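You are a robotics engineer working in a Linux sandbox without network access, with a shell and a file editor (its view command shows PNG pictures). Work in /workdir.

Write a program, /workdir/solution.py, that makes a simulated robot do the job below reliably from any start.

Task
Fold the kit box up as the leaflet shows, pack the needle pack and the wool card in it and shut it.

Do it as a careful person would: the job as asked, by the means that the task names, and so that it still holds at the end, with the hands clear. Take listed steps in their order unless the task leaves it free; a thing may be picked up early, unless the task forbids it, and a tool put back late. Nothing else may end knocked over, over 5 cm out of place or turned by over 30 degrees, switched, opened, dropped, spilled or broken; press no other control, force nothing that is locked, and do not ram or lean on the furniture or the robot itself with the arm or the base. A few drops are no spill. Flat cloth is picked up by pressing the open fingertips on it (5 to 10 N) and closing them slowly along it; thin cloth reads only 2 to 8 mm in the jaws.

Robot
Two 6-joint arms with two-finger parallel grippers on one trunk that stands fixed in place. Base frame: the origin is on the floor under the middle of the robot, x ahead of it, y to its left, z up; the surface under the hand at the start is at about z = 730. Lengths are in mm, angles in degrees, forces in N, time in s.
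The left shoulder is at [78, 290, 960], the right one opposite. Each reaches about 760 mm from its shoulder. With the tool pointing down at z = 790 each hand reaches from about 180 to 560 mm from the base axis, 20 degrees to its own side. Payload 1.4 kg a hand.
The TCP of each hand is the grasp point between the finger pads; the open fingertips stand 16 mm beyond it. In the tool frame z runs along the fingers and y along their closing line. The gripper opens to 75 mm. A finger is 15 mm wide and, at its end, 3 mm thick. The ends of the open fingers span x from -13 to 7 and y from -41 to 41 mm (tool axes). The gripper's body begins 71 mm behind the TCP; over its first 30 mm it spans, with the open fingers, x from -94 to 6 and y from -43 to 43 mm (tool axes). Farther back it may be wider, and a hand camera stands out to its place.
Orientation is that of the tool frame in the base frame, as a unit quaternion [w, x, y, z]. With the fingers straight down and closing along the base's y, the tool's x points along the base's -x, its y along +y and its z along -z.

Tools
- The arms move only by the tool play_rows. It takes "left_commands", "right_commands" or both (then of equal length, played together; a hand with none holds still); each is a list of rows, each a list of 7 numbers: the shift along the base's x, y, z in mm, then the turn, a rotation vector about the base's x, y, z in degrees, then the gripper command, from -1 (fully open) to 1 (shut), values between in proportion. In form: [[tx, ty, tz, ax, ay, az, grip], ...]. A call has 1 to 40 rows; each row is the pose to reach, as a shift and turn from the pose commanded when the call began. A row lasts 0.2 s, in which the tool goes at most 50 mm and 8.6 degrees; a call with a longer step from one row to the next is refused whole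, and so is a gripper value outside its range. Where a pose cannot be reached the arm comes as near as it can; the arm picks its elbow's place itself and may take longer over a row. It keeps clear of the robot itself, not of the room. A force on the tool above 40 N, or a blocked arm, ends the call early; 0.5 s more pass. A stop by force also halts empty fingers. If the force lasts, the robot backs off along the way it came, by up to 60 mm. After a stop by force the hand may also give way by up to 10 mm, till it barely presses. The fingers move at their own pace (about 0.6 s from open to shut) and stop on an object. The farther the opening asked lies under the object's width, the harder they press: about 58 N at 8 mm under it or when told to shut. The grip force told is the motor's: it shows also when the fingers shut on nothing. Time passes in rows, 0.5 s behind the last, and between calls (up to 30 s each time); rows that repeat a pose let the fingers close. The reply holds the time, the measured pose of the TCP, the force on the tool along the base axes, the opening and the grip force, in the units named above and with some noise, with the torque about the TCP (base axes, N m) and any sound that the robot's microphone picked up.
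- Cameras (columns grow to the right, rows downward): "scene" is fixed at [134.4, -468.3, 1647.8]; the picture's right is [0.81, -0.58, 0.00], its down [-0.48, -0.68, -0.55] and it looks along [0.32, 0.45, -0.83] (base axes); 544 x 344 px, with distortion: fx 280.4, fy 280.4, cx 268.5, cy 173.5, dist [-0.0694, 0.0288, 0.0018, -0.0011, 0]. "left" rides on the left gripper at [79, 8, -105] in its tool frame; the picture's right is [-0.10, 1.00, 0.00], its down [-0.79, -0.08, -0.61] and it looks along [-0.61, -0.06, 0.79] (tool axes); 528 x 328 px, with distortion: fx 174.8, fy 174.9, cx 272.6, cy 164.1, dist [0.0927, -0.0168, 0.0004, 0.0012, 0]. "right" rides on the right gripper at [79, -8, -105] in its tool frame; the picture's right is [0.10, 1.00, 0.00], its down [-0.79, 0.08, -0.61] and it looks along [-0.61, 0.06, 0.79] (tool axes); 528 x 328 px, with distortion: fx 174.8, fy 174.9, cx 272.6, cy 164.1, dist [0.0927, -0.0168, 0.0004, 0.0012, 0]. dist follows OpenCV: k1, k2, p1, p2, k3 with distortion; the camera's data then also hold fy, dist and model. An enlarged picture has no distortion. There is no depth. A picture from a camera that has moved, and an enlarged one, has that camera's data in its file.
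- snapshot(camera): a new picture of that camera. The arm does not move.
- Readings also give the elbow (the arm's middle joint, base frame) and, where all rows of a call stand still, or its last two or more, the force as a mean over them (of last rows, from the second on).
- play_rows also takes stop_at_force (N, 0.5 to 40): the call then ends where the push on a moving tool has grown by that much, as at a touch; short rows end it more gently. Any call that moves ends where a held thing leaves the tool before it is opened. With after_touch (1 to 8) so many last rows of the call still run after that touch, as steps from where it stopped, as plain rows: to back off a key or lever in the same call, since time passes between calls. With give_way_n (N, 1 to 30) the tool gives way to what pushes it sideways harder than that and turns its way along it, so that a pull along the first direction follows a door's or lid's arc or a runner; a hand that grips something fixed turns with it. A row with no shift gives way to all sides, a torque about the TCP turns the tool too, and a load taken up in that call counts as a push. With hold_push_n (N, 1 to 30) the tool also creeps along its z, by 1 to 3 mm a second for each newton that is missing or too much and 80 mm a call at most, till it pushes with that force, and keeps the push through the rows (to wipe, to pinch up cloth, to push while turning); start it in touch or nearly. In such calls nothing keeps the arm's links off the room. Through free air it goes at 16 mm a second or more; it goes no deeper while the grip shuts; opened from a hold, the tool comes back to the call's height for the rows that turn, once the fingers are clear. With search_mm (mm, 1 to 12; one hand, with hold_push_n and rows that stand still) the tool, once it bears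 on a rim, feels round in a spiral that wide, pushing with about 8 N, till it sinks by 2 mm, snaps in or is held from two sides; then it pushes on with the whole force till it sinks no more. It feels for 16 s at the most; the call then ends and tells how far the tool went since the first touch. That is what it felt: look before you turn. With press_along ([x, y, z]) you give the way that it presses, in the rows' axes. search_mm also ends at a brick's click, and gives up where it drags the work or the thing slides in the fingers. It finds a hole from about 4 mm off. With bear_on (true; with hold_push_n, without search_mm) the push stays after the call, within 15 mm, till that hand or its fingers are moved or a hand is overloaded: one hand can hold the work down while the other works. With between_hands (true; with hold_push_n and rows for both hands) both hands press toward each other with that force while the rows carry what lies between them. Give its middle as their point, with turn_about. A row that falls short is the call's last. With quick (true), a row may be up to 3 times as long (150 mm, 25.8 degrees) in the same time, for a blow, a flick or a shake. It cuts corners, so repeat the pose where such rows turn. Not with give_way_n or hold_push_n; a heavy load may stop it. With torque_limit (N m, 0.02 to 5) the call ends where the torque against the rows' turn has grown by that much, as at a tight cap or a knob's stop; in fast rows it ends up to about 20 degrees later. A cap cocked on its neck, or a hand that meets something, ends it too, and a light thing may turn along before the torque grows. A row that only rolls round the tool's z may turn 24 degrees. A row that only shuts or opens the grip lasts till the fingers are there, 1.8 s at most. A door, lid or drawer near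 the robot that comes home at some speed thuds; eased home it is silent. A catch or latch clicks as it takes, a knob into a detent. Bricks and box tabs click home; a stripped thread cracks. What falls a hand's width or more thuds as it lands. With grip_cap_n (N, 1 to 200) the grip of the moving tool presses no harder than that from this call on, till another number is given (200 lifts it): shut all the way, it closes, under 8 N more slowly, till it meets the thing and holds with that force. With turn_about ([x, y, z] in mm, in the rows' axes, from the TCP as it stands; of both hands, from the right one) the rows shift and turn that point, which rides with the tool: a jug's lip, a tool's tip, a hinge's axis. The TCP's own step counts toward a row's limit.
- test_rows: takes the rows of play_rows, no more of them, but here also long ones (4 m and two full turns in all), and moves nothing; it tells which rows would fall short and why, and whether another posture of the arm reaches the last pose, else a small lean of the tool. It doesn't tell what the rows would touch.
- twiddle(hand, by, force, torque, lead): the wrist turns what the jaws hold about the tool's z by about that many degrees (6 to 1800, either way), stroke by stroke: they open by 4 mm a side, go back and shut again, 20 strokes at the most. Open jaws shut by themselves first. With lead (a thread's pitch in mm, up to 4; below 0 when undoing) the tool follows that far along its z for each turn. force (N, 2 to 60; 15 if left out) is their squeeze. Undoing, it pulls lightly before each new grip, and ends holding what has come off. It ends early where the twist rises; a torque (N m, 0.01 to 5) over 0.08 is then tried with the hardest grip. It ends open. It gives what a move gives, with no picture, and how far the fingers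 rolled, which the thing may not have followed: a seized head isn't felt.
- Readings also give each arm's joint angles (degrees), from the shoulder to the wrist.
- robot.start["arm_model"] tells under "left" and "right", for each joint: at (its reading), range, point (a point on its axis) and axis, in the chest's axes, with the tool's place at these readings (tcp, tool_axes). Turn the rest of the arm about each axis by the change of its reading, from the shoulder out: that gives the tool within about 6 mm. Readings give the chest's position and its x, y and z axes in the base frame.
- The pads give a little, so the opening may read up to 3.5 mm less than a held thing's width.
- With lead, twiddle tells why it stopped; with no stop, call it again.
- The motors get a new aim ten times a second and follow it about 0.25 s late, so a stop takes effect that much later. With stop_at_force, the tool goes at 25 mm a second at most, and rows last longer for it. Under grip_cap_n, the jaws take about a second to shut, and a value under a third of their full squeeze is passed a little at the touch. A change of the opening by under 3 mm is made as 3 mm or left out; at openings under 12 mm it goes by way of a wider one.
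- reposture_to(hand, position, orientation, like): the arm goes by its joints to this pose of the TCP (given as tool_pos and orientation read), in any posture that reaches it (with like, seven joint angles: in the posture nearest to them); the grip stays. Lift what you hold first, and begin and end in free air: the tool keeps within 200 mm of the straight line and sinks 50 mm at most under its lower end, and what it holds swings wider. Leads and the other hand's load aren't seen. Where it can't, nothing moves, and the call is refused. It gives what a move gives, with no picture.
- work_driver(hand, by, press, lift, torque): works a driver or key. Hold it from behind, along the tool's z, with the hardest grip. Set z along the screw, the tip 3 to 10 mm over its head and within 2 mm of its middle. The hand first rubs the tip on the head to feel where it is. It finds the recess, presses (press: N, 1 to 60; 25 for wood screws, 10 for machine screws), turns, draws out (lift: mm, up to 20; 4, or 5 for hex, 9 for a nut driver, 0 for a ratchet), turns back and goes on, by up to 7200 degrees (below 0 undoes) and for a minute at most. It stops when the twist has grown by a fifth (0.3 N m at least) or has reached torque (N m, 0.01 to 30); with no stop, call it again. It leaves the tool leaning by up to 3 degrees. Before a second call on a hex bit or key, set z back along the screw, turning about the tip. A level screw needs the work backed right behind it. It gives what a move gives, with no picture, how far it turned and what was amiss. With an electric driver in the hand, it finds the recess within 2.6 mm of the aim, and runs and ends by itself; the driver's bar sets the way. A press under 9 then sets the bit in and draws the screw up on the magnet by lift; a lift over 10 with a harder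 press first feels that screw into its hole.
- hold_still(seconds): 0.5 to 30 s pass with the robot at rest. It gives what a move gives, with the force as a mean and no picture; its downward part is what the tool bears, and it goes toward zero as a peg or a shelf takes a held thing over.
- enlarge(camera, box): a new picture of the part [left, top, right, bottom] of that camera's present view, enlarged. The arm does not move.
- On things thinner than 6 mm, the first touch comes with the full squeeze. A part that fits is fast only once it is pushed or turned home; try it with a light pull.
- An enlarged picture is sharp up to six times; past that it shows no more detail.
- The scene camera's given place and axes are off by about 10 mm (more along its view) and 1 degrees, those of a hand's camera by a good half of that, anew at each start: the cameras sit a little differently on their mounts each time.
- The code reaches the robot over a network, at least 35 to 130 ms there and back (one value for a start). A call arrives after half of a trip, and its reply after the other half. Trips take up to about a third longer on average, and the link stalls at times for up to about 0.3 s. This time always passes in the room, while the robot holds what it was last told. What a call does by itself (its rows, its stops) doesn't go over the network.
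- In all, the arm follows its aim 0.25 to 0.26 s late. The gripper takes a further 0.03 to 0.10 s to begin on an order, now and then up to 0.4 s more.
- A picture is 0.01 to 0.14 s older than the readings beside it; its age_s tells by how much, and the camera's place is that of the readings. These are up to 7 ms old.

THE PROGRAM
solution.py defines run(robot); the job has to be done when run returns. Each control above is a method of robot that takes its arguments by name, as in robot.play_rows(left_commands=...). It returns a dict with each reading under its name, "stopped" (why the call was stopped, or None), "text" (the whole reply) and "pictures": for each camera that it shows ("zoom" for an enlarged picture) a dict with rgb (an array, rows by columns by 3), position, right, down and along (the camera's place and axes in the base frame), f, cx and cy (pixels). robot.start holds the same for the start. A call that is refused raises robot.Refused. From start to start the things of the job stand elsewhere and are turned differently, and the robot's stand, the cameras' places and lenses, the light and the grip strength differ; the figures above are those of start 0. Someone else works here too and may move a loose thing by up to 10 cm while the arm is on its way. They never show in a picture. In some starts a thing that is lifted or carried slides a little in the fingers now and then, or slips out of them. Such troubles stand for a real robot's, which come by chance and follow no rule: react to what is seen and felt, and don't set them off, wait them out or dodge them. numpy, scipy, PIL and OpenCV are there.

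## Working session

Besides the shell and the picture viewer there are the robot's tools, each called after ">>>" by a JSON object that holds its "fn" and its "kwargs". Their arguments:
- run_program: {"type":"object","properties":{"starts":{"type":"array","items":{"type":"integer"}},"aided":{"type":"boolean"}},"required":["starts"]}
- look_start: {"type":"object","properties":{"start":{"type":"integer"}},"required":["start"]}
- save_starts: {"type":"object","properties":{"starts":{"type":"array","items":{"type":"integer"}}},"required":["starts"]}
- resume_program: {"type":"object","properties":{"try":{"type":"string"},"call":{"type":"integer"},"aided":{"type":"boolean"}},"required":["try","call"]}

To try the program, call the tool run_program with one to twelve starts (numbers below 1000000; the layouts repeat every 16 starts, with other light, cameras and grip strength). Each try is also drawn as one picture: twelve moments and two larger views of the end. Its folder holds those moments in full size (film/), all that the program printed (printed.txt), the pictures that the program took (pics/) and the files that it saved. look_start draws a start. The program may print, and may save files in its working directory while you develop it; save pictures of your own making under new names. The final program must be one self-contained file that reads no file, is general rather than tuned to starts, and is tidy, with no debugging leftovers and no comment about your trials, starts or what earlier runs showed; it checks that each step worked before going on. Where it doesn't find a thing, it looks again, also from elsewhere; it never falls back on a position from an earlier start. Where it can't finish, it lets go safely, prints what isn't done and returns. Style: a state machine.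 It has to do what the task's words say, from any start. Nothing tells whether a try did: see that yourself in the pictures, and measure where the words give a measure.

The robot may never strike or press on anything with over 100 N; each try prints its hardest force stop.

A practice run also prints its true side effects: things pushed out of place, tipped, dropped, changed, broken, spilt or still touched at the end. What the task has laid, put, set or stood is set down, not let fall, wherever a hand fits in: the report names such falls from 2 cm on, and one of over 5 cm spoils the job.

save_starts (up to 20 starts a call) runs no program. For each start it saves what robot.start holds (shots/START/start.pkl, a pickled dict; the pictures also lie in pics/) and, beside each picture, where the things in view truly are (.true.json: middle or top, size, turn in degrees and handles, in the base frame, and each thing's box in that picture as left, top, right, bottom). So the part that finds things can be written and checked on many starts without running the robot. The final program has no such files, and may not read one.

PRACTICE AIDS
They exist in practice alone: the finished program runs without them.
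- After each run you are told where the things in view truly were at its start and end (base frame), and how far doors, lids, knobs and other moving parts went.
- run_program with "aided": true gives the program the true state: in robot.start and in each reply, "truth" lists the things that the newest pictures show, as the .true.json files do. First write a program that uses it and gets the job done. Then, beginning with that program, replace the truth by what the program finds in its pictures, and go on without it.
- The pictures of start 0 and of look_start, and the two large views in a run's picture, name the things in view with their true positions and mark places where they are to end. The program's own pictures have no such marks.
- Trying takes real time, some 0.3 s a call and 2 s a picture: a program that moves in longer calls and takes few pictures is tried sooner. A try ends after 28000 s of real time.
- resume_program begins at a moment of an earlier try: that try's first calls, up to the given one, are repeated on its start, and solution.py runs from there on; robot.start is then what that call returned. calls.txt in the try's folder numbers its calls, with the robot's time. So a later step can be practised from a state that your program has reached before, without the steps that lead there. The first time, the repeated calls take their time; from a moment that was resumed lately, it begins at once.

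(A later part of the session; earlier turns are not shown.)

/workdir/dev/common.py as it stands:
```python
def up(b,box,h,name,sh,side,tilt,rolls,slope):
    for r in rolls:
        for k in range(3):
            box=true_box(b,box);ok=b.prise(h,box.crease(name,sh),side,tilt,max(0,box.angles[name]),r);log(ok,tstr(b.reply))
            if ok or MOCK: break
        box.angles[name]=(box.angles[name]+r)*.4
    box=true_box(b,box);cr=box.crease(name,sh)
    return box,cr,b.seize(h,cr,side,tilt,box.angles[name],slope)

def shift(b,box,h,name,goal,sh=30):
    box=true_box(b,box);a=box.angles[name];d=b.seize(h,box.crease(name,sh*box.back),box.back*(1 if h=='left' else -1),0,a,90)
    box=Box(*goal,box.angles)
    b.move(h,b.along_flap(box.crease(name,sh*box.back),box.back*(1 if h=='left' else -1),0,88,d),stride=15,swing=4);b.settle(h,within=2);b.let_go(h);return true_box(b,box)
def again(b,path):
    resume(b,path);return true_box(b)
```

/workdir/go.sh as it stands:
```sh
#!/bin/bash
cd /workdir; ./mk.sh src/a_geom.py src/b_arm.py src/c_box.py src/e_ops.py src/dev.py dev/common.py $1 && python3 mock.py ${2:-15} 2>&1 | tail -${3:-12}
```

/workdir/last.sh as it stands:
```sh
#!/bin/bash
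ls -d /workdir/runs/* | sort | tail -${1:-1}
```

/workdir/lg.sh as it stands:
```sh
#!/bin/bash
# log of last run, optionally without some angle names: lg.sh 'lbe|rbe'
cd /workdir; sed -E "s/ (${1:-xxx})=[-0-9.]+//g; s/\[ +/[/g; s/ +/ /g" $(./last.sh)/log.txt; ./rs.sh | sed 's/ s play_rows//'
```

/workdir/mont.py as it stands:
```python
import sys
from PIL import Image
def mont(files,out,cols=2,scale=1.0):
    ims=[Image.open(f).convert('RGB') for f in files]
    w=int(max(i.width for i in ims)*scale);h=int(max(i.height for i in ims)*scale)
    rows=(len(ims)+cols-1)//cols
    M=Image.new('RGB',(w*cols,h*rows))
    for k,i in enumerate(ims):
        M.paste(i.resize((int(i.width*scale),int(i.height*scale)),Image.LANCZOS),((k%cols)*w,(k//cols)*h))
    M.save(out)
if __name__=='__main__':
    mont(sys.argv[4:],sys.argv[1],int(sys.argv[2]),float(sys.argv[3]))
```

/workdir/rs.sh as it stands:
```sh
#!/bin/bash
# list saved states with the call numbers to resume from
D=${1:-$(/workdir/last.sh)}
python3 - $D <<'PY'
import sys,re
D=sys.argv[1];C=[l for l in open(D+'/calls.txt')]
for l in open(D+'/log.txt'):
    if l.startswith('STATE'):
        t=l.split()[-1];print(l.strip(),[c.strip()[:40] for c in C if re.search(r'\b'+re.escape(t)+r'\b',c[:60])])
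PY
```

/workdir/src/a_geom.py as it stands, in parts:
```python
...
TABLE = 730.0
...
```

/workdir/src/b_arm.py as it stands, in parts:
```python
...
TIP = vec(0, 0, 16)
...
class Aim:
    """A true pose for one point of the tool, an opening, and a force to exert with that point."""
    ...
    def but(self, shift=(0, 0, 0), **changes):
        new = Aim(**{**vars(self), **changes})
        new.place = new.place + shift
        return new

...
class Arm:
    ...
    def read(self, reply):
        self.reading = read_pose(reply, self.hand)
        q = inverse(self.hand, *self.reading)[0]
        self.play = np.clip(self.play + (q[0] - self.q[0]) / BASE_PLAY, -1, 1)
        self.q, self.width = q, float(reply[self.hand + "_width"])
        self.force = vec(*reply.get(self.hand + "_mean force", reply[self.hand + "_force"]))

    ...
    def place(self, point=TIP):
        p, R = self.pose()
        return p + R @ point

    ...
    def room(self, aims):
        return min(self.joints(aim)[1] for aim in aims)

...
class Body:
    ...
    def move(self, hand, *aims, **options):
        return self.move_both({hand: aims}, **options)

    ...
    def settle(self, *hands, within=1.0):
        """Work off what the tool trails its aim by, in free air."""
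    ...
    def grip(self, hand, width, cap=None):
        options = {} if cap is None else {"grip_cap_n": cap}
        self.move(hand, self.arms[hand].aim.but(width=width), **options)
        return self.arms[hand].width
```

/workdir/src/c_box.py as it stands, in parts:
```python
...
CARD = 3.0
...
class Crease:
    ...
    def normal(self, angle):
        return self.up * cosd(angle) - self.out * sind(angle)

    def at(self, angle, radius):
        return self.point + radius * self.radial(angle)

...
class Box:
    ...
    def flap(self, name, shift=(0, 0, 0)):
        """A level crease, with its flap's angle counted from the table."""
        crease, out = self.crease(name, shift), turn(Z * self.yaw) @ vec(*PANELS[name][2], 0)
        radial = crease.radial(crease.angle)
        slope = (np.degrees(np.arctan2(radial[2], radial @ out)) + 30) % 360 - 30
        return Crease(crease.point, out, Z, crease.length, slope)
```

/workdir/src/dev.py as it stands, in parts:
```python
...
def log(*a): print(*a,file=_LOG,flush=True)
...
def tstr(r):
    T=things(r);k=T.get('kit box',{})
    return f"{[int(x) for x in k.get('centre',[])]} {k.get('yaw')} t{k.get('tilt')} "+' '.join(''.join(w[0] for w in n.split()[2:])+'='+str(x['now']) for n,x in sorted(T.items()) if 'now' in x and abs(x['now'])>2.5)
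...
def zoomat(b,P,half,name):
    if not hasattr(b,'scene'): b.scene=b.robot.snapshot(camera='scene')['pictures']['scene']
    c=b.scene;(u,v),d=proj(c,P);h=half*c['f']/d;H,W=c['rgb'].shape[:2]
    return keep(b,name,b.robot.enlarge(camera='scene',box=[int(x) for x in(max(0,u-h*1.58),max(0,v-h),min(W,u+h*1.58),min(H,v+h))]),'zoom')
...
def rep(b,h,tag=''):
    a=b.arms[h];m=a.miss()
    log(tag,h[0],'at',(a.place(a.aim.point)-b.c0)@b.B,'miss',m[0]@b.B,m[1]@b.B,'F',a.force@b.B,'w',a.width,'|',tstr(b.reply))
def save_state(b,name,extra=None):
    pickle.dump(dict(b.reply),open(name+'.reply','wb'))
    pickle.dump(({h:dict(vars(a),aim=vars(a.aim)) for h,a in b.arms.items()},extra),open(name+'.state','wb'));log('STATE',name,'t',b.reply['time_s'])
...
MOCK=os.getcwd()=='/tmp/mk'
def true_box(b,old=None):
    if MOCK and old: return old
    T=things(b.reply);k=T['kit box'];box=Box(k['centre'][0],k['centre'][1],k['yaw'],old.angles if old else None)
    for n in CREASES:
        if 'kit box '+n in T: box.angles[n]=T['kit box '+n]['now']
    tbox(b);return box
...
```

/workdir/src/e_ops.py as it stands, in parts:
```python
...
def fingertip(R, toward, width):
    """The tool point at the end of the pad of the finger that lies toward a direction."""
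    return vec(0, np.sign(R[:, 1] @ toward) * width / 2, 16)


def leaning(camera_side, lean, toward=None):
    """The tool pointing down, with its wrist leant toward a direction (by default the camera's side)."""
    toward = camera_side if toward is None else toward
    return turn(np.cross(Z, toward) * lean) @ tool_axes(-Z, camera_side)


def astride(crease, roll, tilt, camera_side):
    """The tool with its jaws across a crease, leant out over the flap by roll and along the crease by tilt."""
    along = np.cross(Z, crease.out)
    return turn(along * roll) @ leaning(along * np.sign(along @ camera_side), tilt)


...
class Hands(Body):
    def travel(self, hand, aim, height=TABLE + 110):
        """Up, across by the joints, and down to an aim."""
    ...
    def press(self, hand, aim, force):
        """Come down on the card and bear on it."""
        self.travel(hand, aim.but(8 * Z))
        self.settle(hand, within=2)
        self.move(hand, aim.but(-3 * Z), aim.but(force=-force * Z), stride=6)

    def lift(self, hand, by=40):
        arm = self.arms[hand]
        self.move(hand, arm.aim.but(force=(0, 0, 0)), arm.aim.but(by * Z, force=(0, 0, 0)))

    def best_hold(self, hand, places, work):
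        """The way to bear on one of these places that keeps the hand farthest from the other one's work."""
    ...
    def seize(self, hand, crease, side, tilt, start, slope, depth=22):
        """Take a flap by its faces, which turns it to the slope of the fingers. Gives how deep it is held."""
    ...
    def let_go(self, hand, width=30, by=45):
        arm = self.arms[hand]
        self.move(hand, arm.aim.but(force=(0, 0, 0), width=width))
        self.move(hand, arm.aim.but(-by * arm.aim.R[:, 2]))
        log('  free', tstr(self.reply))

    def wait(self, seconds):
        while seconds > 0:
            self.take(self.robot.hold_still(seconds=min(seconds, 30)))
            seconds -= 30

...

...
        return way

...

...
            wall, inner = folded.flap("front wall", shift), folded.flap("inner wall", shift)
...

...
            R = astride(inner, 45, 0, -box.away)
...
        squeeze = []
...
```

View /workdir/v/a.png

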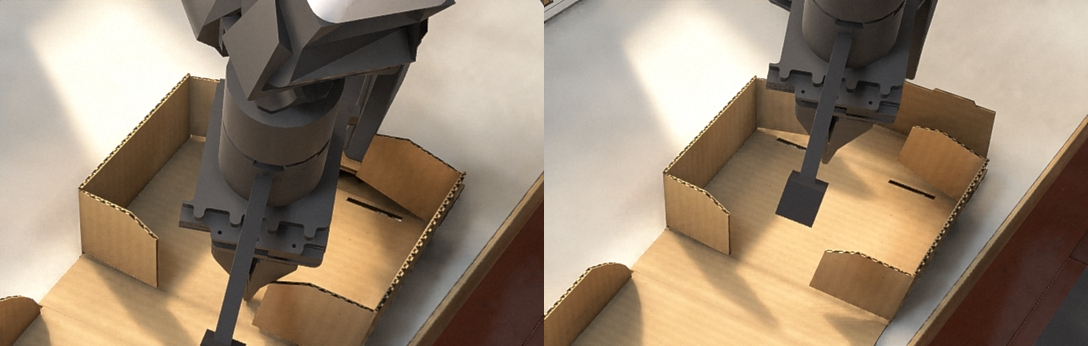

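```bash
cd /workdir; python3 - <<'E'
s=open('src/e_ops.py').read()
s=s[:s.index('    def roll_over(')]
s+='''    def pull_way(self, box, shift, depth, slope):
        """Holding the inner wall, draw the front wall up against the ears."""
        way, start = [], box.angles["front wall"]
        for t in np.linspace(0, 1, 13)[1:]:
            angle = start + (90 - start) * t
            folded = box.but({"front wall": angle})
            inner = folded.flap("inner wall", shift)
            R = astride(inner, (90 - slope) * (1 - t) - 10 * t, 0, -box.away)
            way.append(Aim(inner.point, R, 0, TIP + (inner.length - depth) * Z,
                           (0.5 + 4 * t) * folded.flap("front wall").normal(angle)))
        return way

    def roll_over(self, box, shift):
        """The ways that cup the hinge and carry it over the ears, and that squeeze the inner wall home."""
        rest, slope = box.angles["front wall"], box.flap("inner wall").angle
        inward, way = box.back, []

        def touches(front, total, low, high):
            folded = box.but({"front wall": front, "wall top": 10, "inner wall": total - front - 10})
            wall, inner = folded.flap("front wall", shift), folded.flap("inner wall", shift)
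            return (wall.at(front, low) - CARD / 2 * wall.normal(front),
                    inner.at(total, high) - CARD / 2 * inner.normal(total), inner)

        for t in np.linspace(0, 1, 8):
            total = slope + (160 - slope) * t
            _, touch, inner = touches(rest + 15 * t, total, 0, 28 + 4 * t)
            R = astride(inner, 45, 0, -box.away)
            way.append(Aim(touch, R, 38, fingertip(R, inward, 40), 2 * t * inner.normal(total)))
        for t in np.linspace(0, 1, 5)[1:]:
            front = rest + 15 + (75 - rest) * t
            touch, _, inner = touches(front, 170, 36, 0)
            way.append(Aim(touch, R, 38, fingertip(R, -inward, 38), (2 + 4.5 * t) * inward - 2 * Z))
        squeeze = []
        for t in np.linspace(0, 1, 10)[1:]:
            back, touch, inner = touches(90, 170 + 90 * t, 36 - 9 * t, 25 + 5 * t)
            across = touch - back
            R = astride(inner, np.degrees(np.arctan2(across[2], across @ inward)) * (t < 1), 0, -box.away)
            width = np.linalg.norm(across)
            squeeze.append(Aim(back, R, width, fingertip(R, -inward, width), 6.5 * inward - 4 * Z))
        return way, squeeze
'''
open('src/e_ops.py','w').write(s)
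E
cat > dev/e18.py <<'E'
def run(robot):
    b=Hands(robot);box=again(b,'033_start15/front');h='right';o='left'
    sh=-20*box.away;side=-box.away
    b.travel(h,Aim(box.place(0,-200,110),leaning(side,0),40))
    f=box.flap('inner wall',sh);way=b.pull_way(box,sh,20,88)
    b.press(o,b.best_hold(o,[box.place(x,55,3) for x in(-15,0,15)],way),15)
    d=b.seize(h,f,side,0,f.angle,88,22);way=b.pull_way(box,sh,d,88)
    for i in(0,4,8): b.move(h,*way[i:i+4],stride=12);rep(b,h,'pull')
    b.wait(4);b.move(h,*[w.but(force=w.force*k) for w,k in zip(way[10:5:-1],(.7,.5,.3,.1,0))]);rep(b,h,'eased')
    b.let_go(h,36);save_state(b,'pulled')
    if MOCK: box=box.but({'front wall':50,'inner wall':40})
    box=true_box(b,box);carry,squeeze=b.roll_over(box,sh)
    first=carry[0].but(-15*box.back);log('first',(first.place-b.c0)@b.B)
    b.travel(h,first);b.settle(h,within=2)
    for i in range(0,12,4):
        b.move(h,*carry[i:i+4],stride=10);rep(b,h,f'carry{i}')
    zoomat(b,box.place(0,-60,30),100,'z0');save_state(b,'cupped')
    for i in range(0,9,3):
        b.move(h,*squeeze[i:i+3],stride=10,grip_cap_n=20);rep(b,h,f'squeeze{i}')
    b.grip(h,0);rep(b,h,'shut');b.grip(h,0,cap=200);rep(b,h,'hard');save_state(b,'squeezed')
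    b.move(h,b.arms[h].aim.but(force=5*box.back-18*Z));rep(b,h,'down')
    b.let_go(h,35,60);b.lift(o,90);save_state(b,'front')
    zoomat(b,box.place(0,-40,30),130,'z1')
E
./go.sh dev/e18.py 033_start15/front 8; cat /tmp/mk/log.txt | cut -c1-90|tail -22; tail -2 runs/033_start15/calls.txt
```

```text
mock ok 42 calls
closed r at [ -25.8 -136.3   19.8] miss [5.8 0.5 7.7] [ 0.6 -1.4 -0.1] F [ 0.6 -0.8  0. ] 
seized 30 r at [ -25.8 -135.6   12.1] miss [5.8 0.5 7.6] [ 0.6 -1.4 -0.1] F [ 0.6 -0.8  0.
pull r at [ -15.3 -118.4   38.6] miss [-4.7 -8.1 -7.6] [-0.9  0.8 -0.1] F [ 0.6 -0.8  0. ]
pull r at [-16.6 -85.7  53.1] miss [ -3.4 -19.4  -1.1] [-2.9  0.3  0.1] F [ 0.6 -0.8  0. ]
pull r at [-14.6 -42.4  57. ] miss [ -5.4 -33.6   2.5] [-5.6  1.   0.3] F [ 0.6 -0.8  0. ]
eased r at [ -21.5 -112.3   47.4] miss [1.5 1.  0.4] [ 0.  -0.4 -0.4] F [ 0.6 -0.8  0. ] w
  free [362, 23, 732] 5.0 t0 iw=85.5 lbe=80.2 lfe=81.0 ls=79.9 rbe=79.2 rfe=81.2 rlw=82.5 
STATE pulled t 643.9
first [ -20.  -127.2   74.7]
carry0 r at [-22.3 -91.6  73.4] miss [ 2.3 -1.3  2.9] [ 0.6 -0.3 -0.4] F [ 0.6 -0.8  0. ] 
carry4 r at [-26.8 -72.8  51.3] miss [ 6.8  2.5 15.6] [ 2.2 -1.6 -0.4] F [ 0.6 -0.8  0. ] 
carry8 r at [-18.3 -58.3  44.2] miss [ -1.7 -19.7  -6.7] [-3.1  0.9 -2.5] F [ 0.6 -0.8  0.
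STATE cupped t 643.9
squeeze0 r at [-18.1 -54.6  38.5] miss [ -1.9 -23.4  -4. ] [-3.4  0.6 -1.8] F [ 0.6 -0.8  
squeeze3 r at [-17.8 -47.5  27.4] miss [ -2.2 -30.5   4.1] [-4.8 -0.1 -1. ] F [ 0.6 -0.8  
squeeze6 r at [-13.2 -36.1  19.5] miss [ -6.8 -41.9   9. ] [-7.1  0.8  0.4] F [ 0.6 -0.8  
shut r at [-13.2 -36.1  19.5] miss [ -6.8 -41.9   9. ] [-7.1  0.8  0.4] F [ 0.6 -0.8  0. ]
hard r at [-13.2 -36.1  19.5] miss [ -6.8 -41.9   9. ] [-7.1  0.8  0.4] F [ 0.6 -0.8  0. ]
STATE squeezed t 643.9
down r at [-25.6 -58.7 -19.3] miss [  5.6 -19.3  47.8] [-1.9 -1.   0.4] F [ 0.6 -0.8  0. ]
  free [362, 23, 732] 5.0 t0 iw=85.5 lbe=80.2 lfe=81.0 ls=79.9 rbe=79.2 rfe=81.2 rlw=82.5 
STATE front t 643.9
311 643.9 s play_rows
312 644.1 s enlarge
```

>>> {"fn": "resume_program", "kwargs": {"try": "033_start15", "call": 311, "aided": true}}

```text
start 15: the program ran to its end; ended at 695 s after 34 calls; force stops 1, the hardest at 40 N; side effects: kit box inner is still touched; picture: runs/034_start15/film.png
truly, at the start (base frame, mm): kit box middle [443.0, 50.0, 731.0], turned -23.0 degrees; needle pack middle [490.0, -221.0, 740.0], turned -45.0 degrees; kit box inside top [443.0, 52.0, 733.0], turned -23.0 degrees; wool card middle [515.0, 435.0, 739.0], turned -1.0 degrees; kit box left back ear middle [379.0, 187.0, 731.0], turned to 0.0 degrees (shut 90.0, open 0.0); kit box left lid wing middle [427.0, 276.0, 731.0], turned to 0.0 degrees (shut 90.0, open 0.0); kit box back wall middle [482.0, 144.0, 731.0], turned to -0.0 degrees (shut 90.0, open 0.0); kit box left side middle [339.0, 93.0, 731.0], turned to -0.0 degrees (shut 90.0, open 0.0); kit box lid middle [520.0, 234.0, 731.0], turned to 0.0 degrees (shut 90.0, open 0.0); kit box left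 front ear middle [300.0, -1.0, 731.0], turned to -0.0 degrees (shut 90.0, open 0.0); kit box inner wall middle [381.0, -97.0, 731.0], turned to -0.0 degrees (shut 90.0, open 0.0); kit box wall top middle [392.0, -71.0, 731.0], turned to -0.0 degrees (shut 90.0, open 0.0); kit box front wall middle [403.0, -44.0, 731.0], turned to -0.0 degrees (shut 90.0, open 0.0); kit box lid flap middle [556.0, 319.0, 731.0], turned to 0.0 degrees (shut 90.0, open 0.0); kit box right back ear middle [585.0, 100.0, 731.0], turned to 0.0 degrees (shut 90.0, open 0.0); kit box right lid wing middle [615.0, 197.0, 731.0], turned to 0.0 degrees (shut 90.0, open 0.0)
truly, at the end (base frame, mm): kit box middle [362.0, 30.0, 731.0], turned 5.0 degrees; needle pack middle [502.0, -240.0, 740.0], turned -43.0 degrees; kit box inside top [361.0, 32.0, 733.0], turned 5.0 degrees; wool card middle [515.0, 435.0, 739.0], turned -1.0 degrees; kit box inner wall middle [369.0, -48.0, 799.0], turned to 74.5 degrees (shut 90.0, open 0.0); kit box wall top middle [371.0, -68.0, 781.0], turned to 5.1 degrees (shut 90.0, open 0.0); kit box left front ear middle [307.0, -51.0, 762.0], turned to 83.9 degrees (shut 90.0, open 0.0); kit box front wall middle [370.0, -56.0, 755.0], turned to 66.1 degrees (shut 90.0, open 0.0); kit box left back ear middle [291.0, 102.0, 762.0], turned to 80.2 degrees (shut 90.0, open 0.0); kit box right front ear middle [431.0, -40.0, 762.0], turned to 83.9 degrees (shut 90.0, open 0.0); kit box right back ear middle [417.0, 115.0, 762.0], turned to 79.1 degrees (shut 90.0, open 0.0); kit box back wall middle [352.0, 132.0, 732.0], turned to 0.2 degrees (shut 90.0, open 0.0); kit box left side middle [271.0, 22.0, 757.0], turned to 79.8 degrees (shut 90.0, open 0.0); kit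 box right side middle [452.0, 39.0, 757.0], turned to 79.8 degrees (shut 90.0, open 0.0); kit box lid middle [343.0, 229.0, 732.0], turned to -0.2 degrees (shut 90.0, open 0.0); kit box right lid wing middle [427.0, 240.0, 751.0], turned to 82.5 degrees (shut 90.0, open 0.0)
truly, parts that move: kit box left back ear turns from 90 (shut) to 0 (open) degrees: 0 at the start, 0 to 80.7 on the way, 80.2 at the end; kit box left lid wing turns from 90 (shut) to 0 (open) degrees: 0 at the start, 0 to 1.1 on the way, 1 at the end; kit box back wall turns from 90 (shut) to 0 (open) degrees: -0 at the start, -0 to 10.2 on the way, 0.2 at the end; kit box left side turns from 90 (shut) to 0 (open) degrees: -0 at the start, -0 to 80.7 on the way, 79.8 at the end; kit box lid turns from 90 (shut) to 0 (open) degrees: 0 at the start, -0.3 to 2.4 on the way, -0.2 at the end; kit box left front ear turns from 90 (shut) to 0 (open) degrees: -0 at the start, -0 to 115.3 on the way, 83.9 at the end; kit box inner wall turns from 90 (shut) to 0 (open) degrees: -0 at the start, -0 to 154.8 on the way, 74.5 at the end; kit box wall top turns from 90 (shut) to 0 (open) degrees: -0 at the start, -0.5 to 17.5 on the way, 5.1 at the end
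```

```bash
cd /workdir; ./lg.sh 'lbe|rbe|rlw'; d=$(./last.sh); python3 mont.py v/a.png 2 1 $d/z0.png $d/z1.png
```

```text
hold left 35 [-15. 55. 3.] [0.2 -0.5 -0.9]
closed r at [-21. -134.7 26.4] miss [1. -1.1 1.1] [-0.4 -0.4 -0.1] F [-0.1 -0.1 0.5] w 2.3 | [362, 23, 731] 5.0 t0 iw=83.9 lfe=81.0 ls=79.9 rfe=81.2 rs=82.6 wt=3.0
seized 23 r at [-21.5 -134.7 26. ] miss [1.5 -0.6 0.4] [-0.4 -0.5 -0. ] F [-0.5 -1. 0.8] w 2.0 | [362, 23, 731] 5.0 t0 iw=84.2 lfe=81.0 ls=79.9 rfe=81.2 rs=82.6 wt=3.0
pull r at [-21.2 -130.3 31.1] miss [1.2 3.9 -0.2] [0.3 -0.5 -0.1] F [-0.4 -0.7 -1.5] w 2.0 | [362, 24, 739] 5.0 t5 bw=5.4 fw=9.0 iw=75.0 lfe=81.0 ls=79.9 rfe=81.2 rs=82.6 wt=3.0
pull r at [-21.4 -121.7 55.6] miss [1.4 16.6 -3.6] [2.4 -0.5 -0. ] F [-0.1 -5.9 -0.4] w 2.0 | [362, 25, 745] 5.0 t10 bw=10.2 fw=17.5 iw=68.2 lfe=81.0 ls=79.9 rfe=81.2 rs=82.6 wt=3.0
pull r at [-20.6 -76.4 61.8] miss [0.6 0.4 -2.3] [0.2 -0.5 -0.2] F [-3.4 -5.5 -0.7] w 2.0 | [362, 28, 733] 5.0 t1 fw=81.2 iw=17.4 lfe=87.3 ls=78.2 rfe=87.6 rs=80.4
eased r at [-20.5 -110.8 44.3] miss [0.5 -0.6 3.5] [-0.2 -0.7 -0.4] F [1.6 2. -1.7] w 2.0 | [362, 28, 731] 5.0 t0 fw=46.6 iw=45.8 lfe=81.3 ls=78.2 rfe=81.2 rs=80.4
 free [362, 28, 731] 5.0 t0 fw=45.6 iw=45.8 lfe=81.3 ls=78.2 rfe=81.2 rs=80.4
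STATE pulled t 669.8
first [-20. -130.9 71.8]
carry0 r at [-22.6 -96.1 73.7] miss [2.6 -0.6 0.1] [-0.3 -0.1 0.1] F [2.2 0.2 0.2] w 38.9 | [362, 28, 731] 5.0 t0 fw=54.8 iw=60.4 lfe=81.3 ls=78.2 rfe=81.2 rs=80.4 wt=3.9
carry4 r at [-24.1 -76. 62.6] miss [4.1 1.7 2.3] [0.4 -0.7 0. ] F [-0.1 -1. 1.8] w 38.9 | [362, 28, 731] 5.0 t0 fw=61.4 iw=91.1 lfe=81.6 ls=78.1 rfe=82.5 rs=79.8 wt=7.0
carry8 r at [-23.7 -73.4 39.7] miss [3.7 -4.6 -2.2] [-0.8 -0.1 -0.8] F [-1.3 -4.4 0. ] w 39.3 | [362, 29, 731] 5.0 t0 fw=91.4 iw=68.9 lfe=95.0 ls=77.2 rfe=95.9 rs=78.9 wt=4.7
STATE cupped t 678.2
squeeze0 r at [-23.9 -72. 41.6] miss [3.9 -6. -7.1] [-2.3 -1.2 -0.4] F [-2.7 -8.3 3.5] w 33.0 | [362, 29, 731] 5.0 t0 fw=93.2 iw=77.4 lfe=104.3 ls=77.4 rfe=107.5 rs=78.7 wt=8.2
squeeze3 r at [-23.7 -68.4 48.5] miss [3.7 -9.6 -17. ] [-3.3 -1.4 -0.5] F [-0.8 -8.8 11.5] w 28.1 | [362, 29, 731] 5.0 t0 fw=93.1 iw=82.1 lfe=104.0 ls=77.8 rfe=106.4 rs=78.8 wt=5.9
squeeze6 r at [-23.8 -61.6 55. ] miss [3.8 -16.4 -26.5] [-4. -1.4 -0.1] F [-2.4 -8.8 15.9] w 25.1 | [362, 29, 731] 5.0 t0 fw=93.2 iw=81.6 lfe=105.0 ls=78.7 rfe=106.5 rs=78.8 wt=8.5
shut r at [-23.8 -63.6 54.9] miss [3.8 -14.4 -26.4] [-3.4 -1.4 -0. ] F [-1.5 -8.1 16.1] w 20.8 | [362, 30, 731] 5.0 t0 fw=93.0 iw=83.2 lfe=105.7 ls=79.7 rfe=106.6 rs=79.8 wt=9.5
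hard r at [-23.8 -67.3 57.5] miss [3.8 -10.7 -29. ] [-2.3 -1.2 -0.1] F [-1. -7.5 16. ] w 0.0 | [362, 30, 731] 5.0 t0 fw=94.1 iw=77.8 lfe=115.2 ls=79.7 rfe=116.8 rs=79.7 wt=12.9
STATE squeezed t 689.4
down r at [-24.8 -68.9 52.7] miss [4.8 -9.1 -24.2] [-1.8 -1.7 -0.1] F [-2.3 -7.7 30.8] w 0.0 | [362, 30, 731] 5.0 t0 fw=94.1 iw=77.0 lfe=115.3 ls=79.8 rfe=116.9 rs=79.8 wt=13.6
 free [362, 30, 731] 5.0 t0 fw=67.8 iw=75.3 lfe=84.3 ls=79.8 rfe=84.3 rs=79.8 wt=5.4
STATE front t 694.8
STATE pulled t 669.8 ['328 669.8']
STATE cupped t 678.2 ['333 678.2']
STATE squeezed t 689.4 ['340 689.4']
STATE front t 694.8 ['344 694.8', '345 694.8 s enlarge']
```

View /workdir/v/a.png

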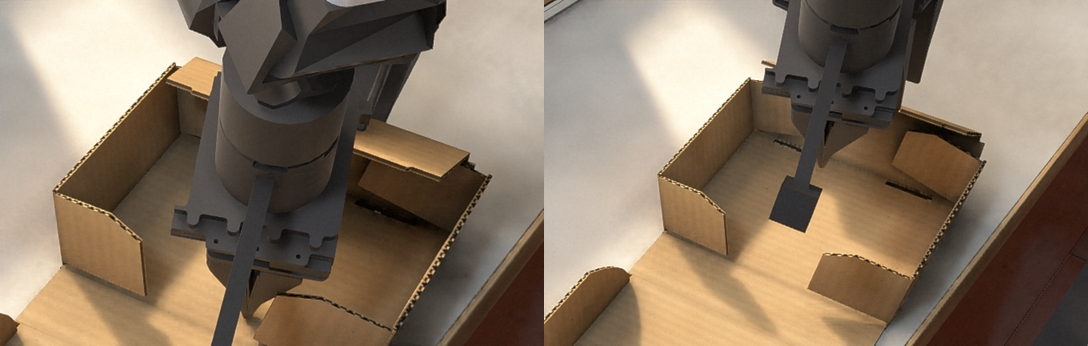

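```bash
cd /workdir; python3 - <<'E'
s=open('src/e_ops.py').read()
s=s[:s.index('        for t in np.linspace(0, 1, 8):\n            total = slope')]
s+='''        for t in np.linspace(0, 1, 8):
            total = slope + (172 - slope) * t
            _, touch, inner = touches(rest + (64 - rest) * t, total, 0, 30)
            R = astride(inner, 45, 0, -box.away)
            way.append(Aim(touch, R, 33, fingertip(R, inward, 35), 2.5 * t * inner.normal(total)))
        squeeze = []
        for front, total, lean, push in ((70, 192, 40, 1.5), (75, 198, 33, 2.5), (80, 207, 26, 3.3), (85, 222, 15, 4),
                                         (87, 240, 5, 4.5), (88, 255, 0, 5)):
            back, touch, inner = touches(front, total, 33, 30)
            squeeze.append(Aim((back + touch) / 2, astride(inner, lean, 0, -box.away), np.linalg.norm(touch - back),
                               force=push * inward - 6 * Z))
        return way, squeeze
'''
open('src/e_ops.py','w').write(s)
E
cat > dev/e19.py <<'E'
def run(robot):
    b=Hands(robot);box=again(b,'034_start15/pulled');h='right';o='left'
    sh=-20*box.away;side=-box.away
    carry,squeeze=b.roll_over(box,sh)
    first=carry[0].but(-15*box.back)
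    b.travel(h,first);b.settle(h,within=2)
    b.move(h,*carry,stride=10);rep(b,h,'carry')
    for i in range(6):
        b.move(h,squeeze[i],stride=5,swing=4,grip_cap_n=20);rep(b,h,f'squeeze{i}')
    b.grip(h,0);rep(b,h,'shut');b.grip(h,0,cap=200);rep(b,h,'hard');save_state(b,'squeezed')
    zoomat(b,box.place(0,-60,30),100,'z0')
    b.move(h,b.arms[h].aim.but(force=6*box.back-18*Z));rep(b,h,'down')
    b.let_go(h,35,60);b.lift(o,90);save_state(b,'front')
    zoomat(b,box.place(0,-40,30),130,'z1')
E
./go.sh dev/e19.py 034_start15/pulled 8
```

```text
call 18 line 725 arms gap -3
mock ok 18 calls
```

>>> {"fn": "resume_program", "kwargs": {"try": "034_start15", "call": 328, "aided": true}}

```text
start 15: the program ran to its end; ended at 698 s after 20 calls; force stops 0; side effects: none; picture: runs/035_start15/film.png
truly, at the start (base frame, mm): kit box middle [443.0, 50.0, 731.0], turned -23.0 degrees; needle pack middle [490.0, -221.0, 740.0], turned -45.0 degrees; kit box inside top [443.0, 52.0, 733.0], turned -23.0 degrees; wool card middle [515.0, 435.0, 739.0], turned -1.0 degrees; kit box left back ear middle [379.0, 187.0, 731.0], turned to 0.0 degrees (shut 90.0, open 0.0); kit box left lid wing middle [427.0, 276.0, 731.0], turned to 0.0 degrees (shut 90.0, open 0.0); kit box back wall middle [482.0, 144.0, 731.0], turned to -0.0 degrees (shut 90.0, open 0.0); kit box left side middle [339.0, 93.0, 731.0], turned to -0.0 degrees (shut 90.0, open 0.0); kit box lid middle [520.0, 234.0, 731.0], turned to 0.0 degrees (shut 90.0, open 0.0); kit box left front ear middle [300.0, -1.0, 731.0], turned to -0.0 degrees (shut 90.0, open 0.0); kit box inner wall middle [381.0, -97.0, 731.0], turned to -0.0 degrees (shut 90.0, open 0.0); kit box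 wall top middle [392.0, -71.0, 731.0], turned to -0.0 degrees (shut 90.0, open 0.0); kit box front wall middle [403.0, -44.0, 731.0], turned to -0.0 degrees (shut 90.0, open 0.0); kit box lid flap middle [556.0, 319.0, 731.0], turned to 0.0 degrees (shut 90.0, open 0.0); kit box right back ear middle [585.0, 100.0, 731.0], turned to 0.0 degrees (shut 90.0, open 0.0); kit box right lid wing middle [615.0, 197.0, 731.0], turned to 0.0 degrees (shut 90.0, open 0.0)
truly, at the end (base frame, mm): kit box middle [359.0, 3.0, 731.0], turned 5.0 degrees; needle pack middle [502.0, -240.0, 740.0], turned -43.0 degrees; kit box inside top [359.0, 4.0, 733.0], turned 5.0 degrees; wool card middle [515.0, 435.0, 739.0], turned -1.0 degrees; kit box inner wall middle [369.0, -98.0, 800.0], turned to 59.7 degrees (shut 90.0, open 0.0); kit box left front ear middle [305.0, -80.0, 761.0], turned to 81.3 degrees (shut 90.0, open 0.0); kit box wall top middle [370.0, -107.0, 775.0], turned to 3.8 degrees (shut 90.0, open 0.0); kit box left back ear middle [287.0, 81.0, 761.0], turned to 65.3 degrees (shut 90.0, open 0.0); kit box front wall middle [368.0, -89.0, 752.0], turned to 52.2 degrees (shut 90.0, open 0.0); kit box right back ear middle [413.0, 87.0, 760.0], turned to 79.1 degrees (shut 90.0, open 0.0); kit box back wall middle [350.0, 105.0, 732.0], turned to 0.1 degrees (shut 90.0, open 0.0); kit box left side middle [269.0, -6.0, 757.0], turned to 81.6 degrees (shut 90.0, open 0.0); kit box right front ear middle [427.0, -68.0, 760.0], turned to 82.1 degrees (shut 90.0, open 0.0); kit box right side middle [448.0, 11.0, 757.0], turned to 83.1 degrees (shut 90.0, open 0.0); kit box lid middle [341.0, 201.0, 732.0], turned to -0.1 degrees (shut 90.0, open 0.0); kit box right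 lid wing middle [424.0, 212.0, 751.0], turned to 82.4 degrees (shut 90.0, open 0.0)
truly, parts that move: kit box left back ear turns from 90 (shut) to 0 (open) degrees: 0 at the start, 0 to 80.2 on the way, 65.3 at the end; kit box left lid wing turns from 90 (shut) to 0 (open) degrees: 0 at the start, 0 to 1 on the way, 1 at the end; kit box back wall turns from 90 (shut) to 0 (open) degrees: -0 at the start, -0 to 10.2 on the way, 0.1 at the end; kit box left side turns from 90 (shut) to 0 (open) degrees: -0 at the start, -0 to 90.1 on the way, 81.6 at the end; kit box lid turns from 90 (shut) to 0 (open) degrees: 0 at the start, -0.3 to 0 on the way, -0.1 at the end; kit box left front ear turns from 90 (shut) to 0 (open) degrees: -0 at the start, -0 to 125.3 on the way, 81.3 at the end; kit box inner wall turns from 90 (shut) to 0 (open) degrees: -0 at the start, -0 to 123.8 on the way, 59.7 at the end; kit box wall top turns from 90 (shut) to 0 (open) degrees: -0 at the start, -0 to 12.6 on the way, 3.8 at the end
```

```bash
cd /workdir; ./lg.sh 'lbe|rbe|rlw'; d=$(./last.sh); python3 mont.py v/a.png 2 1 $d/z0.png $d/z1.png
```

```text
carry r at [-24.8 -73. 59.4] miss [4.8 1.8 0.3] [0.3 -0.7 -0.1] F [0.4 -3.1 5.4] w 33.3 | [362, 28, 731] 5.0 t0 fw=65.0 iw=95.4 lfe=87.4 ls=78.1 rfe=83.4 rs=79.5 wt=7.8
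squeeze0 r at [-24.3 -75.2 46.8] miss [4.3 -2.2 -5. ] [-1.2 -1.2 -0.3] F [0.1 -2.8 9.1] w 31.0 | [362, 28, 731] 5.0 t0 fw=75.7 iw=95.1 lfe=102.5 ls=79.4 rfe=95.9 rs=79.8 wt=7.5
squeeze1 r at [-24.3 -69. 46.7] miss [4.3 -4.9 -5.2] [-1.8 -1.1 -0.3] F [-1.7 -3. 7.7] w 31.0 | [362, 28, 731] 5.0 t0 fw=82.9 iw=95.2 lfe=112.7 ls=82.2 rfe=105.8 rs=81.9 wt=7.3
squeeze2 r at [-24.6 -62.5 45.1] miss [4.6 -8.4 -5. ] [-2. -0.8 -0.2] F [-1.1 -2.4 7.3] w 30.0 | [362, 28, 731] 5.0 t0 fw=90.9 iw=97.4 lfe=124.4 ls=87.6 rfe=116.7 rs=85.9 wt=4.7
squeeze3 r at [-24.9 -61.4 47.6] miss [4.9 -7.6 -10.3] [-2.6 -1.3 -0.3] F [-1.7 -5.2 12.3] w 27.4 | [362, 29, 731] 5.0 t0 fw=91.5 iw=98.0 lfe=125.3 ls=88.3 rfe=117.5 rs=86.4 wt=4.4
squeeze4 r at [-24.9 -60.6 49.9] miss [4.9 -10.3 -15.7] [-2.7 -1.2 -0.4] F [-1.1 -5.4 13.4] w 26.1 | [362, 29, 731] 5.0 t0 fw=91.4 iw=98.4 lfe=125.3 ls=88.7 rfe=117.2 rs=86.7 wt=4.5
squeeze5 r at [-24.7 -60.5 50.4] miss [4.7 -13.1 -17.8] [-3.4 -1.6 -0.4] F [-1.7 -7.4 15. ] w 25.7 | [362, 29, 731] 5.0 t0 fw=91.4 iw=98.5 lfe=125.3 ls=89.1 rfe=116.9 rs=86.9 wt=4.9
shut r at [-24.8 -60.7 50.3] miss [4.8 -12.9 -17.7] [-2.8 -1.4 -0.4] F [-1.8 -6.3 15.3] w 24.8 | [362, 29, 731] 5.0 t0 fw=91.4 iw=99.7 lfe=125.0 ls=90.1 rfe=116.1 rs=87.6 wt=4.9
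hard r at [-18.6 -42.2 35.2] miss [-1.4 -31.5 -2.6] [-5.4 0.3 -0.5] F [-0.9 -4. 11. ] w 0.0 | [362, 30, 731] 5.0 t0 fw=89.6 iw=119.1 lfe=89.5 ls=84.2 rfe=89.6 rs=84.4 wt=10.4
STATE squeezed t 691.9
down r at [-13.2 -33.6 5.5] miss [-6.8 -40.1 27.2] [-6.8 1.7 -0. ] F [0.5 2.9 3.3] w 0.0 | [362, 30, 731] 5.0 t0 fw=89.9 iw=123.8 lfe=89.6 ls=85.2 rfe=89.6 rs=85.2 wt=12.6
 free [359, 3, 731] 5.0 t0 fw=52.2 iw=60.3 lfe=82.0 ls=83.0 rfe=82.1 rs=83.1 wt=3.8
STATE front t 697.6
STATE squeezed t 691.9 ['341 691.9']
STATE front t 697.6 ['347 697.6', '348 697.6 s enlarge']
```

```bash
cd /workdir; python3 - <<'E'
s=open('src/e_ops.py').read()
s=s[:s.index('        for t in np.linspace(0, 1, 8):\n            total = slope')]
s+='''        for t in np.linspace(0, 1, 7):
            total = slope + (152 - slope) * t
            _, touch, inner = touches(rest + (60 - rest) * t, total, 0, 28 + 3 * t)
            R = astride(inner, 45, 0, -box.away)
            way.append(Aim(touch, R, 42, fingertip(R, inward, 44), 1.8 * t * inner.normal(total)))
        for front, push in ((68, 2), (76, 3.3), (84, 4.5)):
            touch, _, inner = touches(front, 165, 36, 0)
            way.append(Aim(touch, R, 42, fingertip(R, -inward, 42), push * inward - 1.5 * Z))
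        squeeze = []
        for front, total, push, down in ((84, 180, 4, 3), (84, 200, 4.6, 3.5), (84, 220, 5.2, 3.5), (85, 240, 5.8, 3),
                                         (86, 255, 6.2, 2)):
            back, touch, inner = touches(front, total, 34, 28)
            across = touch - back
            lean = max(0, np.degrees(np.arctan2(across[2], across @ inward)))
            squeeze.append(Aim((back + touch) / 2, astride(inner, lean, 0, -box.away), np.linalg.norm(across),
                               force=push * inward - down * Z))
        return way, squeeze
'''
open('src/e_ops.py','w').write(s)
E
sed -i 's/range(6)/range(5)/' dev/e19.py; ./go.sh dev/e19.py 034_start15/pulled 8
```

```text
call 11 line 726 arms gap -3
call 12 line 727 arms gap -3
call 14 line 729 arms gap -1
call 17 line 730 arms gap -1
mock ok 17 calls
```

>>> {"fn": "resume_program", "kwargs": {"try": "034_start15", "call": 328, "aided": true}}

```text
start 15: the program ran to its end; ended at 695 s after 17 calls; force stops 0; side effects: kit box inner is still touched; picture: runs/036_start15/film.png
truly, at the start (base frame, mm): kit box middle [443.0, 50.0, 731.0], turned -23.0 degrees; needle pack middle [490.0, -221.0, 740.0], turned -45.0 degrees; kit box inside top [443.0, 52.0, 733.0], turned -23.0 degrees; wool card middle [515.0, 435.0, 739.0], turned -1.0 degrees; kit box left back ear middle [379.0, 187.0, 731.0], turned to 0.0 degrees (shut 90.0, open 0.0); kit box left lid wing middle [427.0, 276.0, 731.0], turned to 0.0 degrees (shut 90.0, open 0.0); kit box back wall middle [482.0, 144.0, 731.0], turned to -0.0 degrees (shut 90.0, open 0.0); kit box left side middle [339.0, 93.0, 731.0], turned to -0.0 degrees (shut 90.0, open 0.0); kit box lid middle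 [520.0, 234.0, 731.0], turned to 0.0 degrees (shut 90.0, open 0.0); kit box left front ear middle [300.0, -1.0, 731.0], turned to -0.0 degrees (shut 90.0, open 0.0); kit box inner wall middle [381.0, -97.0, 731.0], turned to -0.0 degrees (shut 90.0, open 0.0); kit box wall top middle [392.0, -71.0, 731.0], turned to -0.0 degrees (shut 90.0, open 0.0); kit box front wall middle [403.0, -44.0, 731.0], turned to -0.0 degrees (shut 90.0, open 0.0); kit box lid flap middle [556.0, 319.0, 731.0], turned to 0.0 degrees (shut 90.0, open 0.0); kit box right back ear middle [585.0, 100.0, 731.0], turned to 0.0 degrees (shut 90.0, open 0.0); kit box right lid wing middle [615.0, 197.0, 731.0], turned to 0.0 degrees (shut 90.0, open 0.0)
truly, at the end (base frame, mm): kit box middle [361.0, 30.0, 731.0], turned 5.0 degrees; needle pack middle [502.0, -240.0, 740.0], turned -43.0 degrees; kit box inside top [361.0, 31.0, 733.0], turned 5.0 degrees; wool card middle [515.0, 435.0, 739.0], turned -1.0 degrees; kit box inner wall middle [370.0, -69.0, 800.0], turned to 61.9 degrees (shut 90.0, open 0.0); kit box wall top middle [371.0, -80.0, 775.0], turned to 4.4 degrees (shut 90.0, open 0.0); kit box left front ear middle [307.0, -53.0, 761.0], turned to 81.3 degrees (shut 90.0, open 0.0); kit box front wall middle [370.0, -62.0, 752.0], turned to 52.5 degrees (shut 90.0, open 0.0); kit box left back ear middle [292.0, 102.0, 761.0], turned to 80.2 degrees (shut 90.0, open 0.0); kit box right back ear middle [416.0, 113.0, 760.0], turned to 79.1 degrees (shut 90.0, open 0.0); kit box right front ear middle [429.0, -42.0, 760.0], turned to 82.1 degrees (shut 90.0, open 0.0); kit box back wall middle [352.0, 131.0, 732.0], turned to 0.1 degrees (shut 90.0, open 0.0); kit box left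 side middle [272.0, 21.0, 757.0], turned to 81.6 degrees (shut 90.0, open 0.0); kit box right side middle [451.0, 38.0, 757.0], turned to 83.0 degrees (shut 90.0, open 0.0); kit box lid middle [343.0, 228.0, 732.0], turned to -0.1 degrees (shut 90.0, open 0.0); kit box right lid wing middle [427.0, 239.0, 751.0], turned to 82.5 degrees (shut 90.0, open 0.0)
truly, parts that move: kit box left back ear turns from 90 (shut) to 0 (open) degrees: 0 at the start, 0 to 80.2 on the way, 80.2 at the end; kit box left lid wing turns from 90 (shut) to 0 (open) degrees: 0 at the start, 0 to 1 on the way, 1 at the end; kit box back wall turns from 90 (shut) to 0 (open) degrees: -0 at the start, -0 to 0.2 on the way, 0.1 at the end; kit box left side turns from 90 (shut) to 0 (open) degrees: -0 at the start, -0 to 84 on the way, 81.6 at the end; kit box lid turns from 90 (shut) to 0 (open) degrees: 0 at the start, -0.2 to 0 on the way, -0.1 at the end; kit box left front ear turns from 90 (shut) to 0 (open) degrees: -0 at the start, -0 to 91.1 on the way, 81.3 at the end; kit box inner wall turns from 90 (shut) to 0 (open) degrees: -0 at the start, -0 to 116.6 on the way, 61.9 at the end; kit box wall top turns from 90 (shut) to 0 (open) degrees: -0 at the start, -0 to 14.5 on the way, 4.4 at the end
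```

```bash
cd /workdir; ./lg.sh 'lbe|rbe|rlw'; d=$(./last.sh); python3 mont.py v/a.png 2 1 $d/z0.png $d/z1.png
```

```text
carry r at [-24.1 -76.3 40.3] miss [4.1 -5.5 -3.1] [-0.8 -0.1 -0.7] F [-1.1 -2. 0. ] w 42.2 | [362, 28, 731] 5.0 t0 fw=88.9 iw=66.1 lfe=89.3 ls=77.2 rfe=89.3 rs=79.0 wt=4.7
squeeze0 r at [-24. -61.4 52.4] miss [4. -6. -4.4] [-0.8 -0.2 -0.9] F [-0.3 -2.5 0.5] w 39.3 | [362, 28, 731] 5.0 t0 fw=90.5 iw=72.0 lfe=90.9 ls=77.2 rfe=90.8 rs=79.0 wt=5.0
squeeze1 r at [-23.8 -61.6 50.7] miss [3.8 -6.4 -7.6] [-2.4 -1. -0.4] F [-0.1 -6.8 4.5] w 31.4 | [362, 29, 731] 5.0 t0 fw=90.7 iw=84.2 lfe=91.1 ls=77.8 rfe=91.3 rs=78.9 wt=5.9
squeeze2 r at [-23.9 -61.9 50.9] miss [3.9 -8.4 -12.1] [-3.1 -1.3 -0.5] F [-1.2 -7.6 12.7] w 26.1 | [362, 29, 731] 5.0 t0 fw=90.6 iw=94.0 lfe=90.4 ls=78.8 rfe=90.6 rs=79.0 wt=3.7
squeeze3 r at [-23.8 -61.3 52.3] miss [3.8 -11.7 -16.8] [-3. -1. -0.2] F [-1.5 -7.5 13. ] w 23.4 | [362, 29, 731] 5.0 t0 fw=90.7 iw=97.0 lfe=91.0 ls=79.7 rfe=91.0 rs=79.7 wt=6.0
squeeze4 r at [-23.9 -61.7 51.8] miss [3.9 -13.8 -17.8] [-3.2 -0.8 -0.3] F [-2.2 -7.6 8.9] w 22.4 | [362, 29, 731] 5.0 t0 fw=90.7 iw=99.2 lfe=91.0 ls=80.0 rfe=91.0 rs=80.0 wt=6.1
shut r at [-23.9 -64. 51.6] miss [3.9 -11.5 -17.6] [-2.3 -1.1 -0.2] F [-1.1 -7.5 10.2] w 16.5 | [362, 29, 731] 5.0 t0 fw=90.7 iw=107.1 lfe=90.9 ls=81.5 rfe=90.9 rs=81.5 wt=7.0
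hard r at [-24.2 -65.2 51.4] miss [4.2 -10.3 -17.4] [-2.1 -1. -0.3] F [-1.1 -8.8 9.8] w 13.9 | [362, 29, 731] 5.0 t0 fw=90.6 iw=111.0 lfe=90.7 ls=81.9 rfe=90.7 rs=81.9 wt=6.8
STATE squeezed t 689.0
down r at [-24.5 -66.4 49.3] miss [4.5 -9.1 -15.3] [-1.7 -1.1 -0.4] F [-1.5 -8.1 29.3] w 11.9 | [362, 29, 731] 5.0 t0 fw=90.6 iw=115.1 lfe=90.5 ls=82.6 rfe=90.5 rs=82.6 wt=6.7
 free [361, 30, 731] 5.0 t0 fw=52.5 iw=62.5 lfe=81.7 ls=81.6 rfe=82.2 rs=83.1 wt=4.4
STATE front t 694.8
STATE squeezed t 689.0 ['338 689.0', '339 689.0 s snapshot']
STATE front t 694.8 ['344 694.8']
```

```bash
cd /workdir; python3 - <<'E'
s=open('src/e_ops.py').read()
s+='''
    def sweep_way(self, flap, side, end, depth=11):
        """With the back of the shut fingers, turn a standing flap over by its edge, then by its face."""
        R, way = astride(flap, 0, 0, side), []
        for angle in np.linspace(flap.angle, end, 14):
            if angle < 90:
                point, radius = fingertip(R, -flap.out, 10) - depth * Z, flap.length
            else:
                point, radius = fingertip(R, -flap.out, 7), flap.length - depth
            moment = min(4 * (angle - flap.angle), 35 + 1.65 * angle)
            way.append(Aim(flap.at(angle, radius) - CARD / 2 * flap.normal(angle), R, 0, point,
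                           moment / radius * flap.normal(angle)))
        return way
'''
open('src/e_ops.py','w').write(s)
E
cat > dev/e20.py <<'E'
def run(robot):
    b=Hands(robot);box=again(b,'030_start15/s0');h='left';o='right'
    names=('right side','left side');sh=15*box.back
    ways=[b.sweep_way(box.flap(n,sh),box.back,140) for n in names];log([b.arms[h].room(w) for w in ways])
    b.travel(h,ways[0][0].but(70*Z))
    b.press(o,b.best_hold(o,[box.place(0,-150,3)],ways[0]+ways[1]),12)
    for n in names:
        box=true_box(b,box);f=box.flap(n,sh);way=b.sweep_way(f,box.back,140)
        b.travel(h,way[0].but(10*f.out),TABLE+70);b.settle(h,within=2)
        for i in(0,5,10): b.move(h,*way[i:i+5],stride=10);rep(b,h,'sweep')
        last=b.sweep_way(f,box.back,148)[-1]
        for F in(12,18,24):
            b.move(h,last.but(force=-F*(Z+.22*f.out)));b.wait(3);rep(b,h,f'press {F}')
        b.move(h,*[w.but(force=w.force*.6) for w in way[:4:-1]],way[4].but(12*f.out,force=(0,0,0)),stride=15);b.lift(h,40);log('free',tstr(b.reply))
    b.lift(o,60);save_state(b,'sides')
    zoomat(b,box.place(0,0,30),150,'z0')
E
./go.sh dev/e20.py 030_start15/s0 8; head -2 /tmp/mk/log.txt
```

```text
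    self.move(hand, *way, end, aim, stride=40, swing=7)
    ~~~~~~~~~^^^^^^^^^^^^^^^^^^^^^^^^^^^^^^^^^^^^^^^^^^
  File "/workdir/solution.py", line 259, in move
    return self.move_both({hand: aims}, **options)
           ~~~~~~~~~~~~~~^^^^^^^^^^^^^^^^^^^^^^^^^
  File "/workdir/solution.py", line 267, in move_both
    raise Trouble(f"the {hand} hand cannot reach a pose that it needs")
<run_path>.Trouble: the left hand cannot reach a pose that it needs
[np.float64(8.737234040834096), np.float64(44.24766383964176)]
(array([479.5,  26. , 851.9]), array([ 38.7,  74.5,  13. ,  89.2,  91.9, -53.2]))
```

```bash
cd /workdir; sed -i 's/b.travel(h,ways\[0\]\[0\].but(70\*Z))/b.travel(h,ways[0][0].but(40*Z),TABLE+80)/; s/sh=15\*box.back/sh=25*box.back/' dev/e20.py; ./go.sh dev/e20.py 030_start15/s0 8; head -2 /tmp/mk/log.txt
```

```text
call 18 line 743 left low
mock ok 34 calls
[np.float64(14.79785322214542), np.float64(45.39739254520539)]
hold right 34 [   0. -150.    3.] [ 0.   0.5 -0.9]
```

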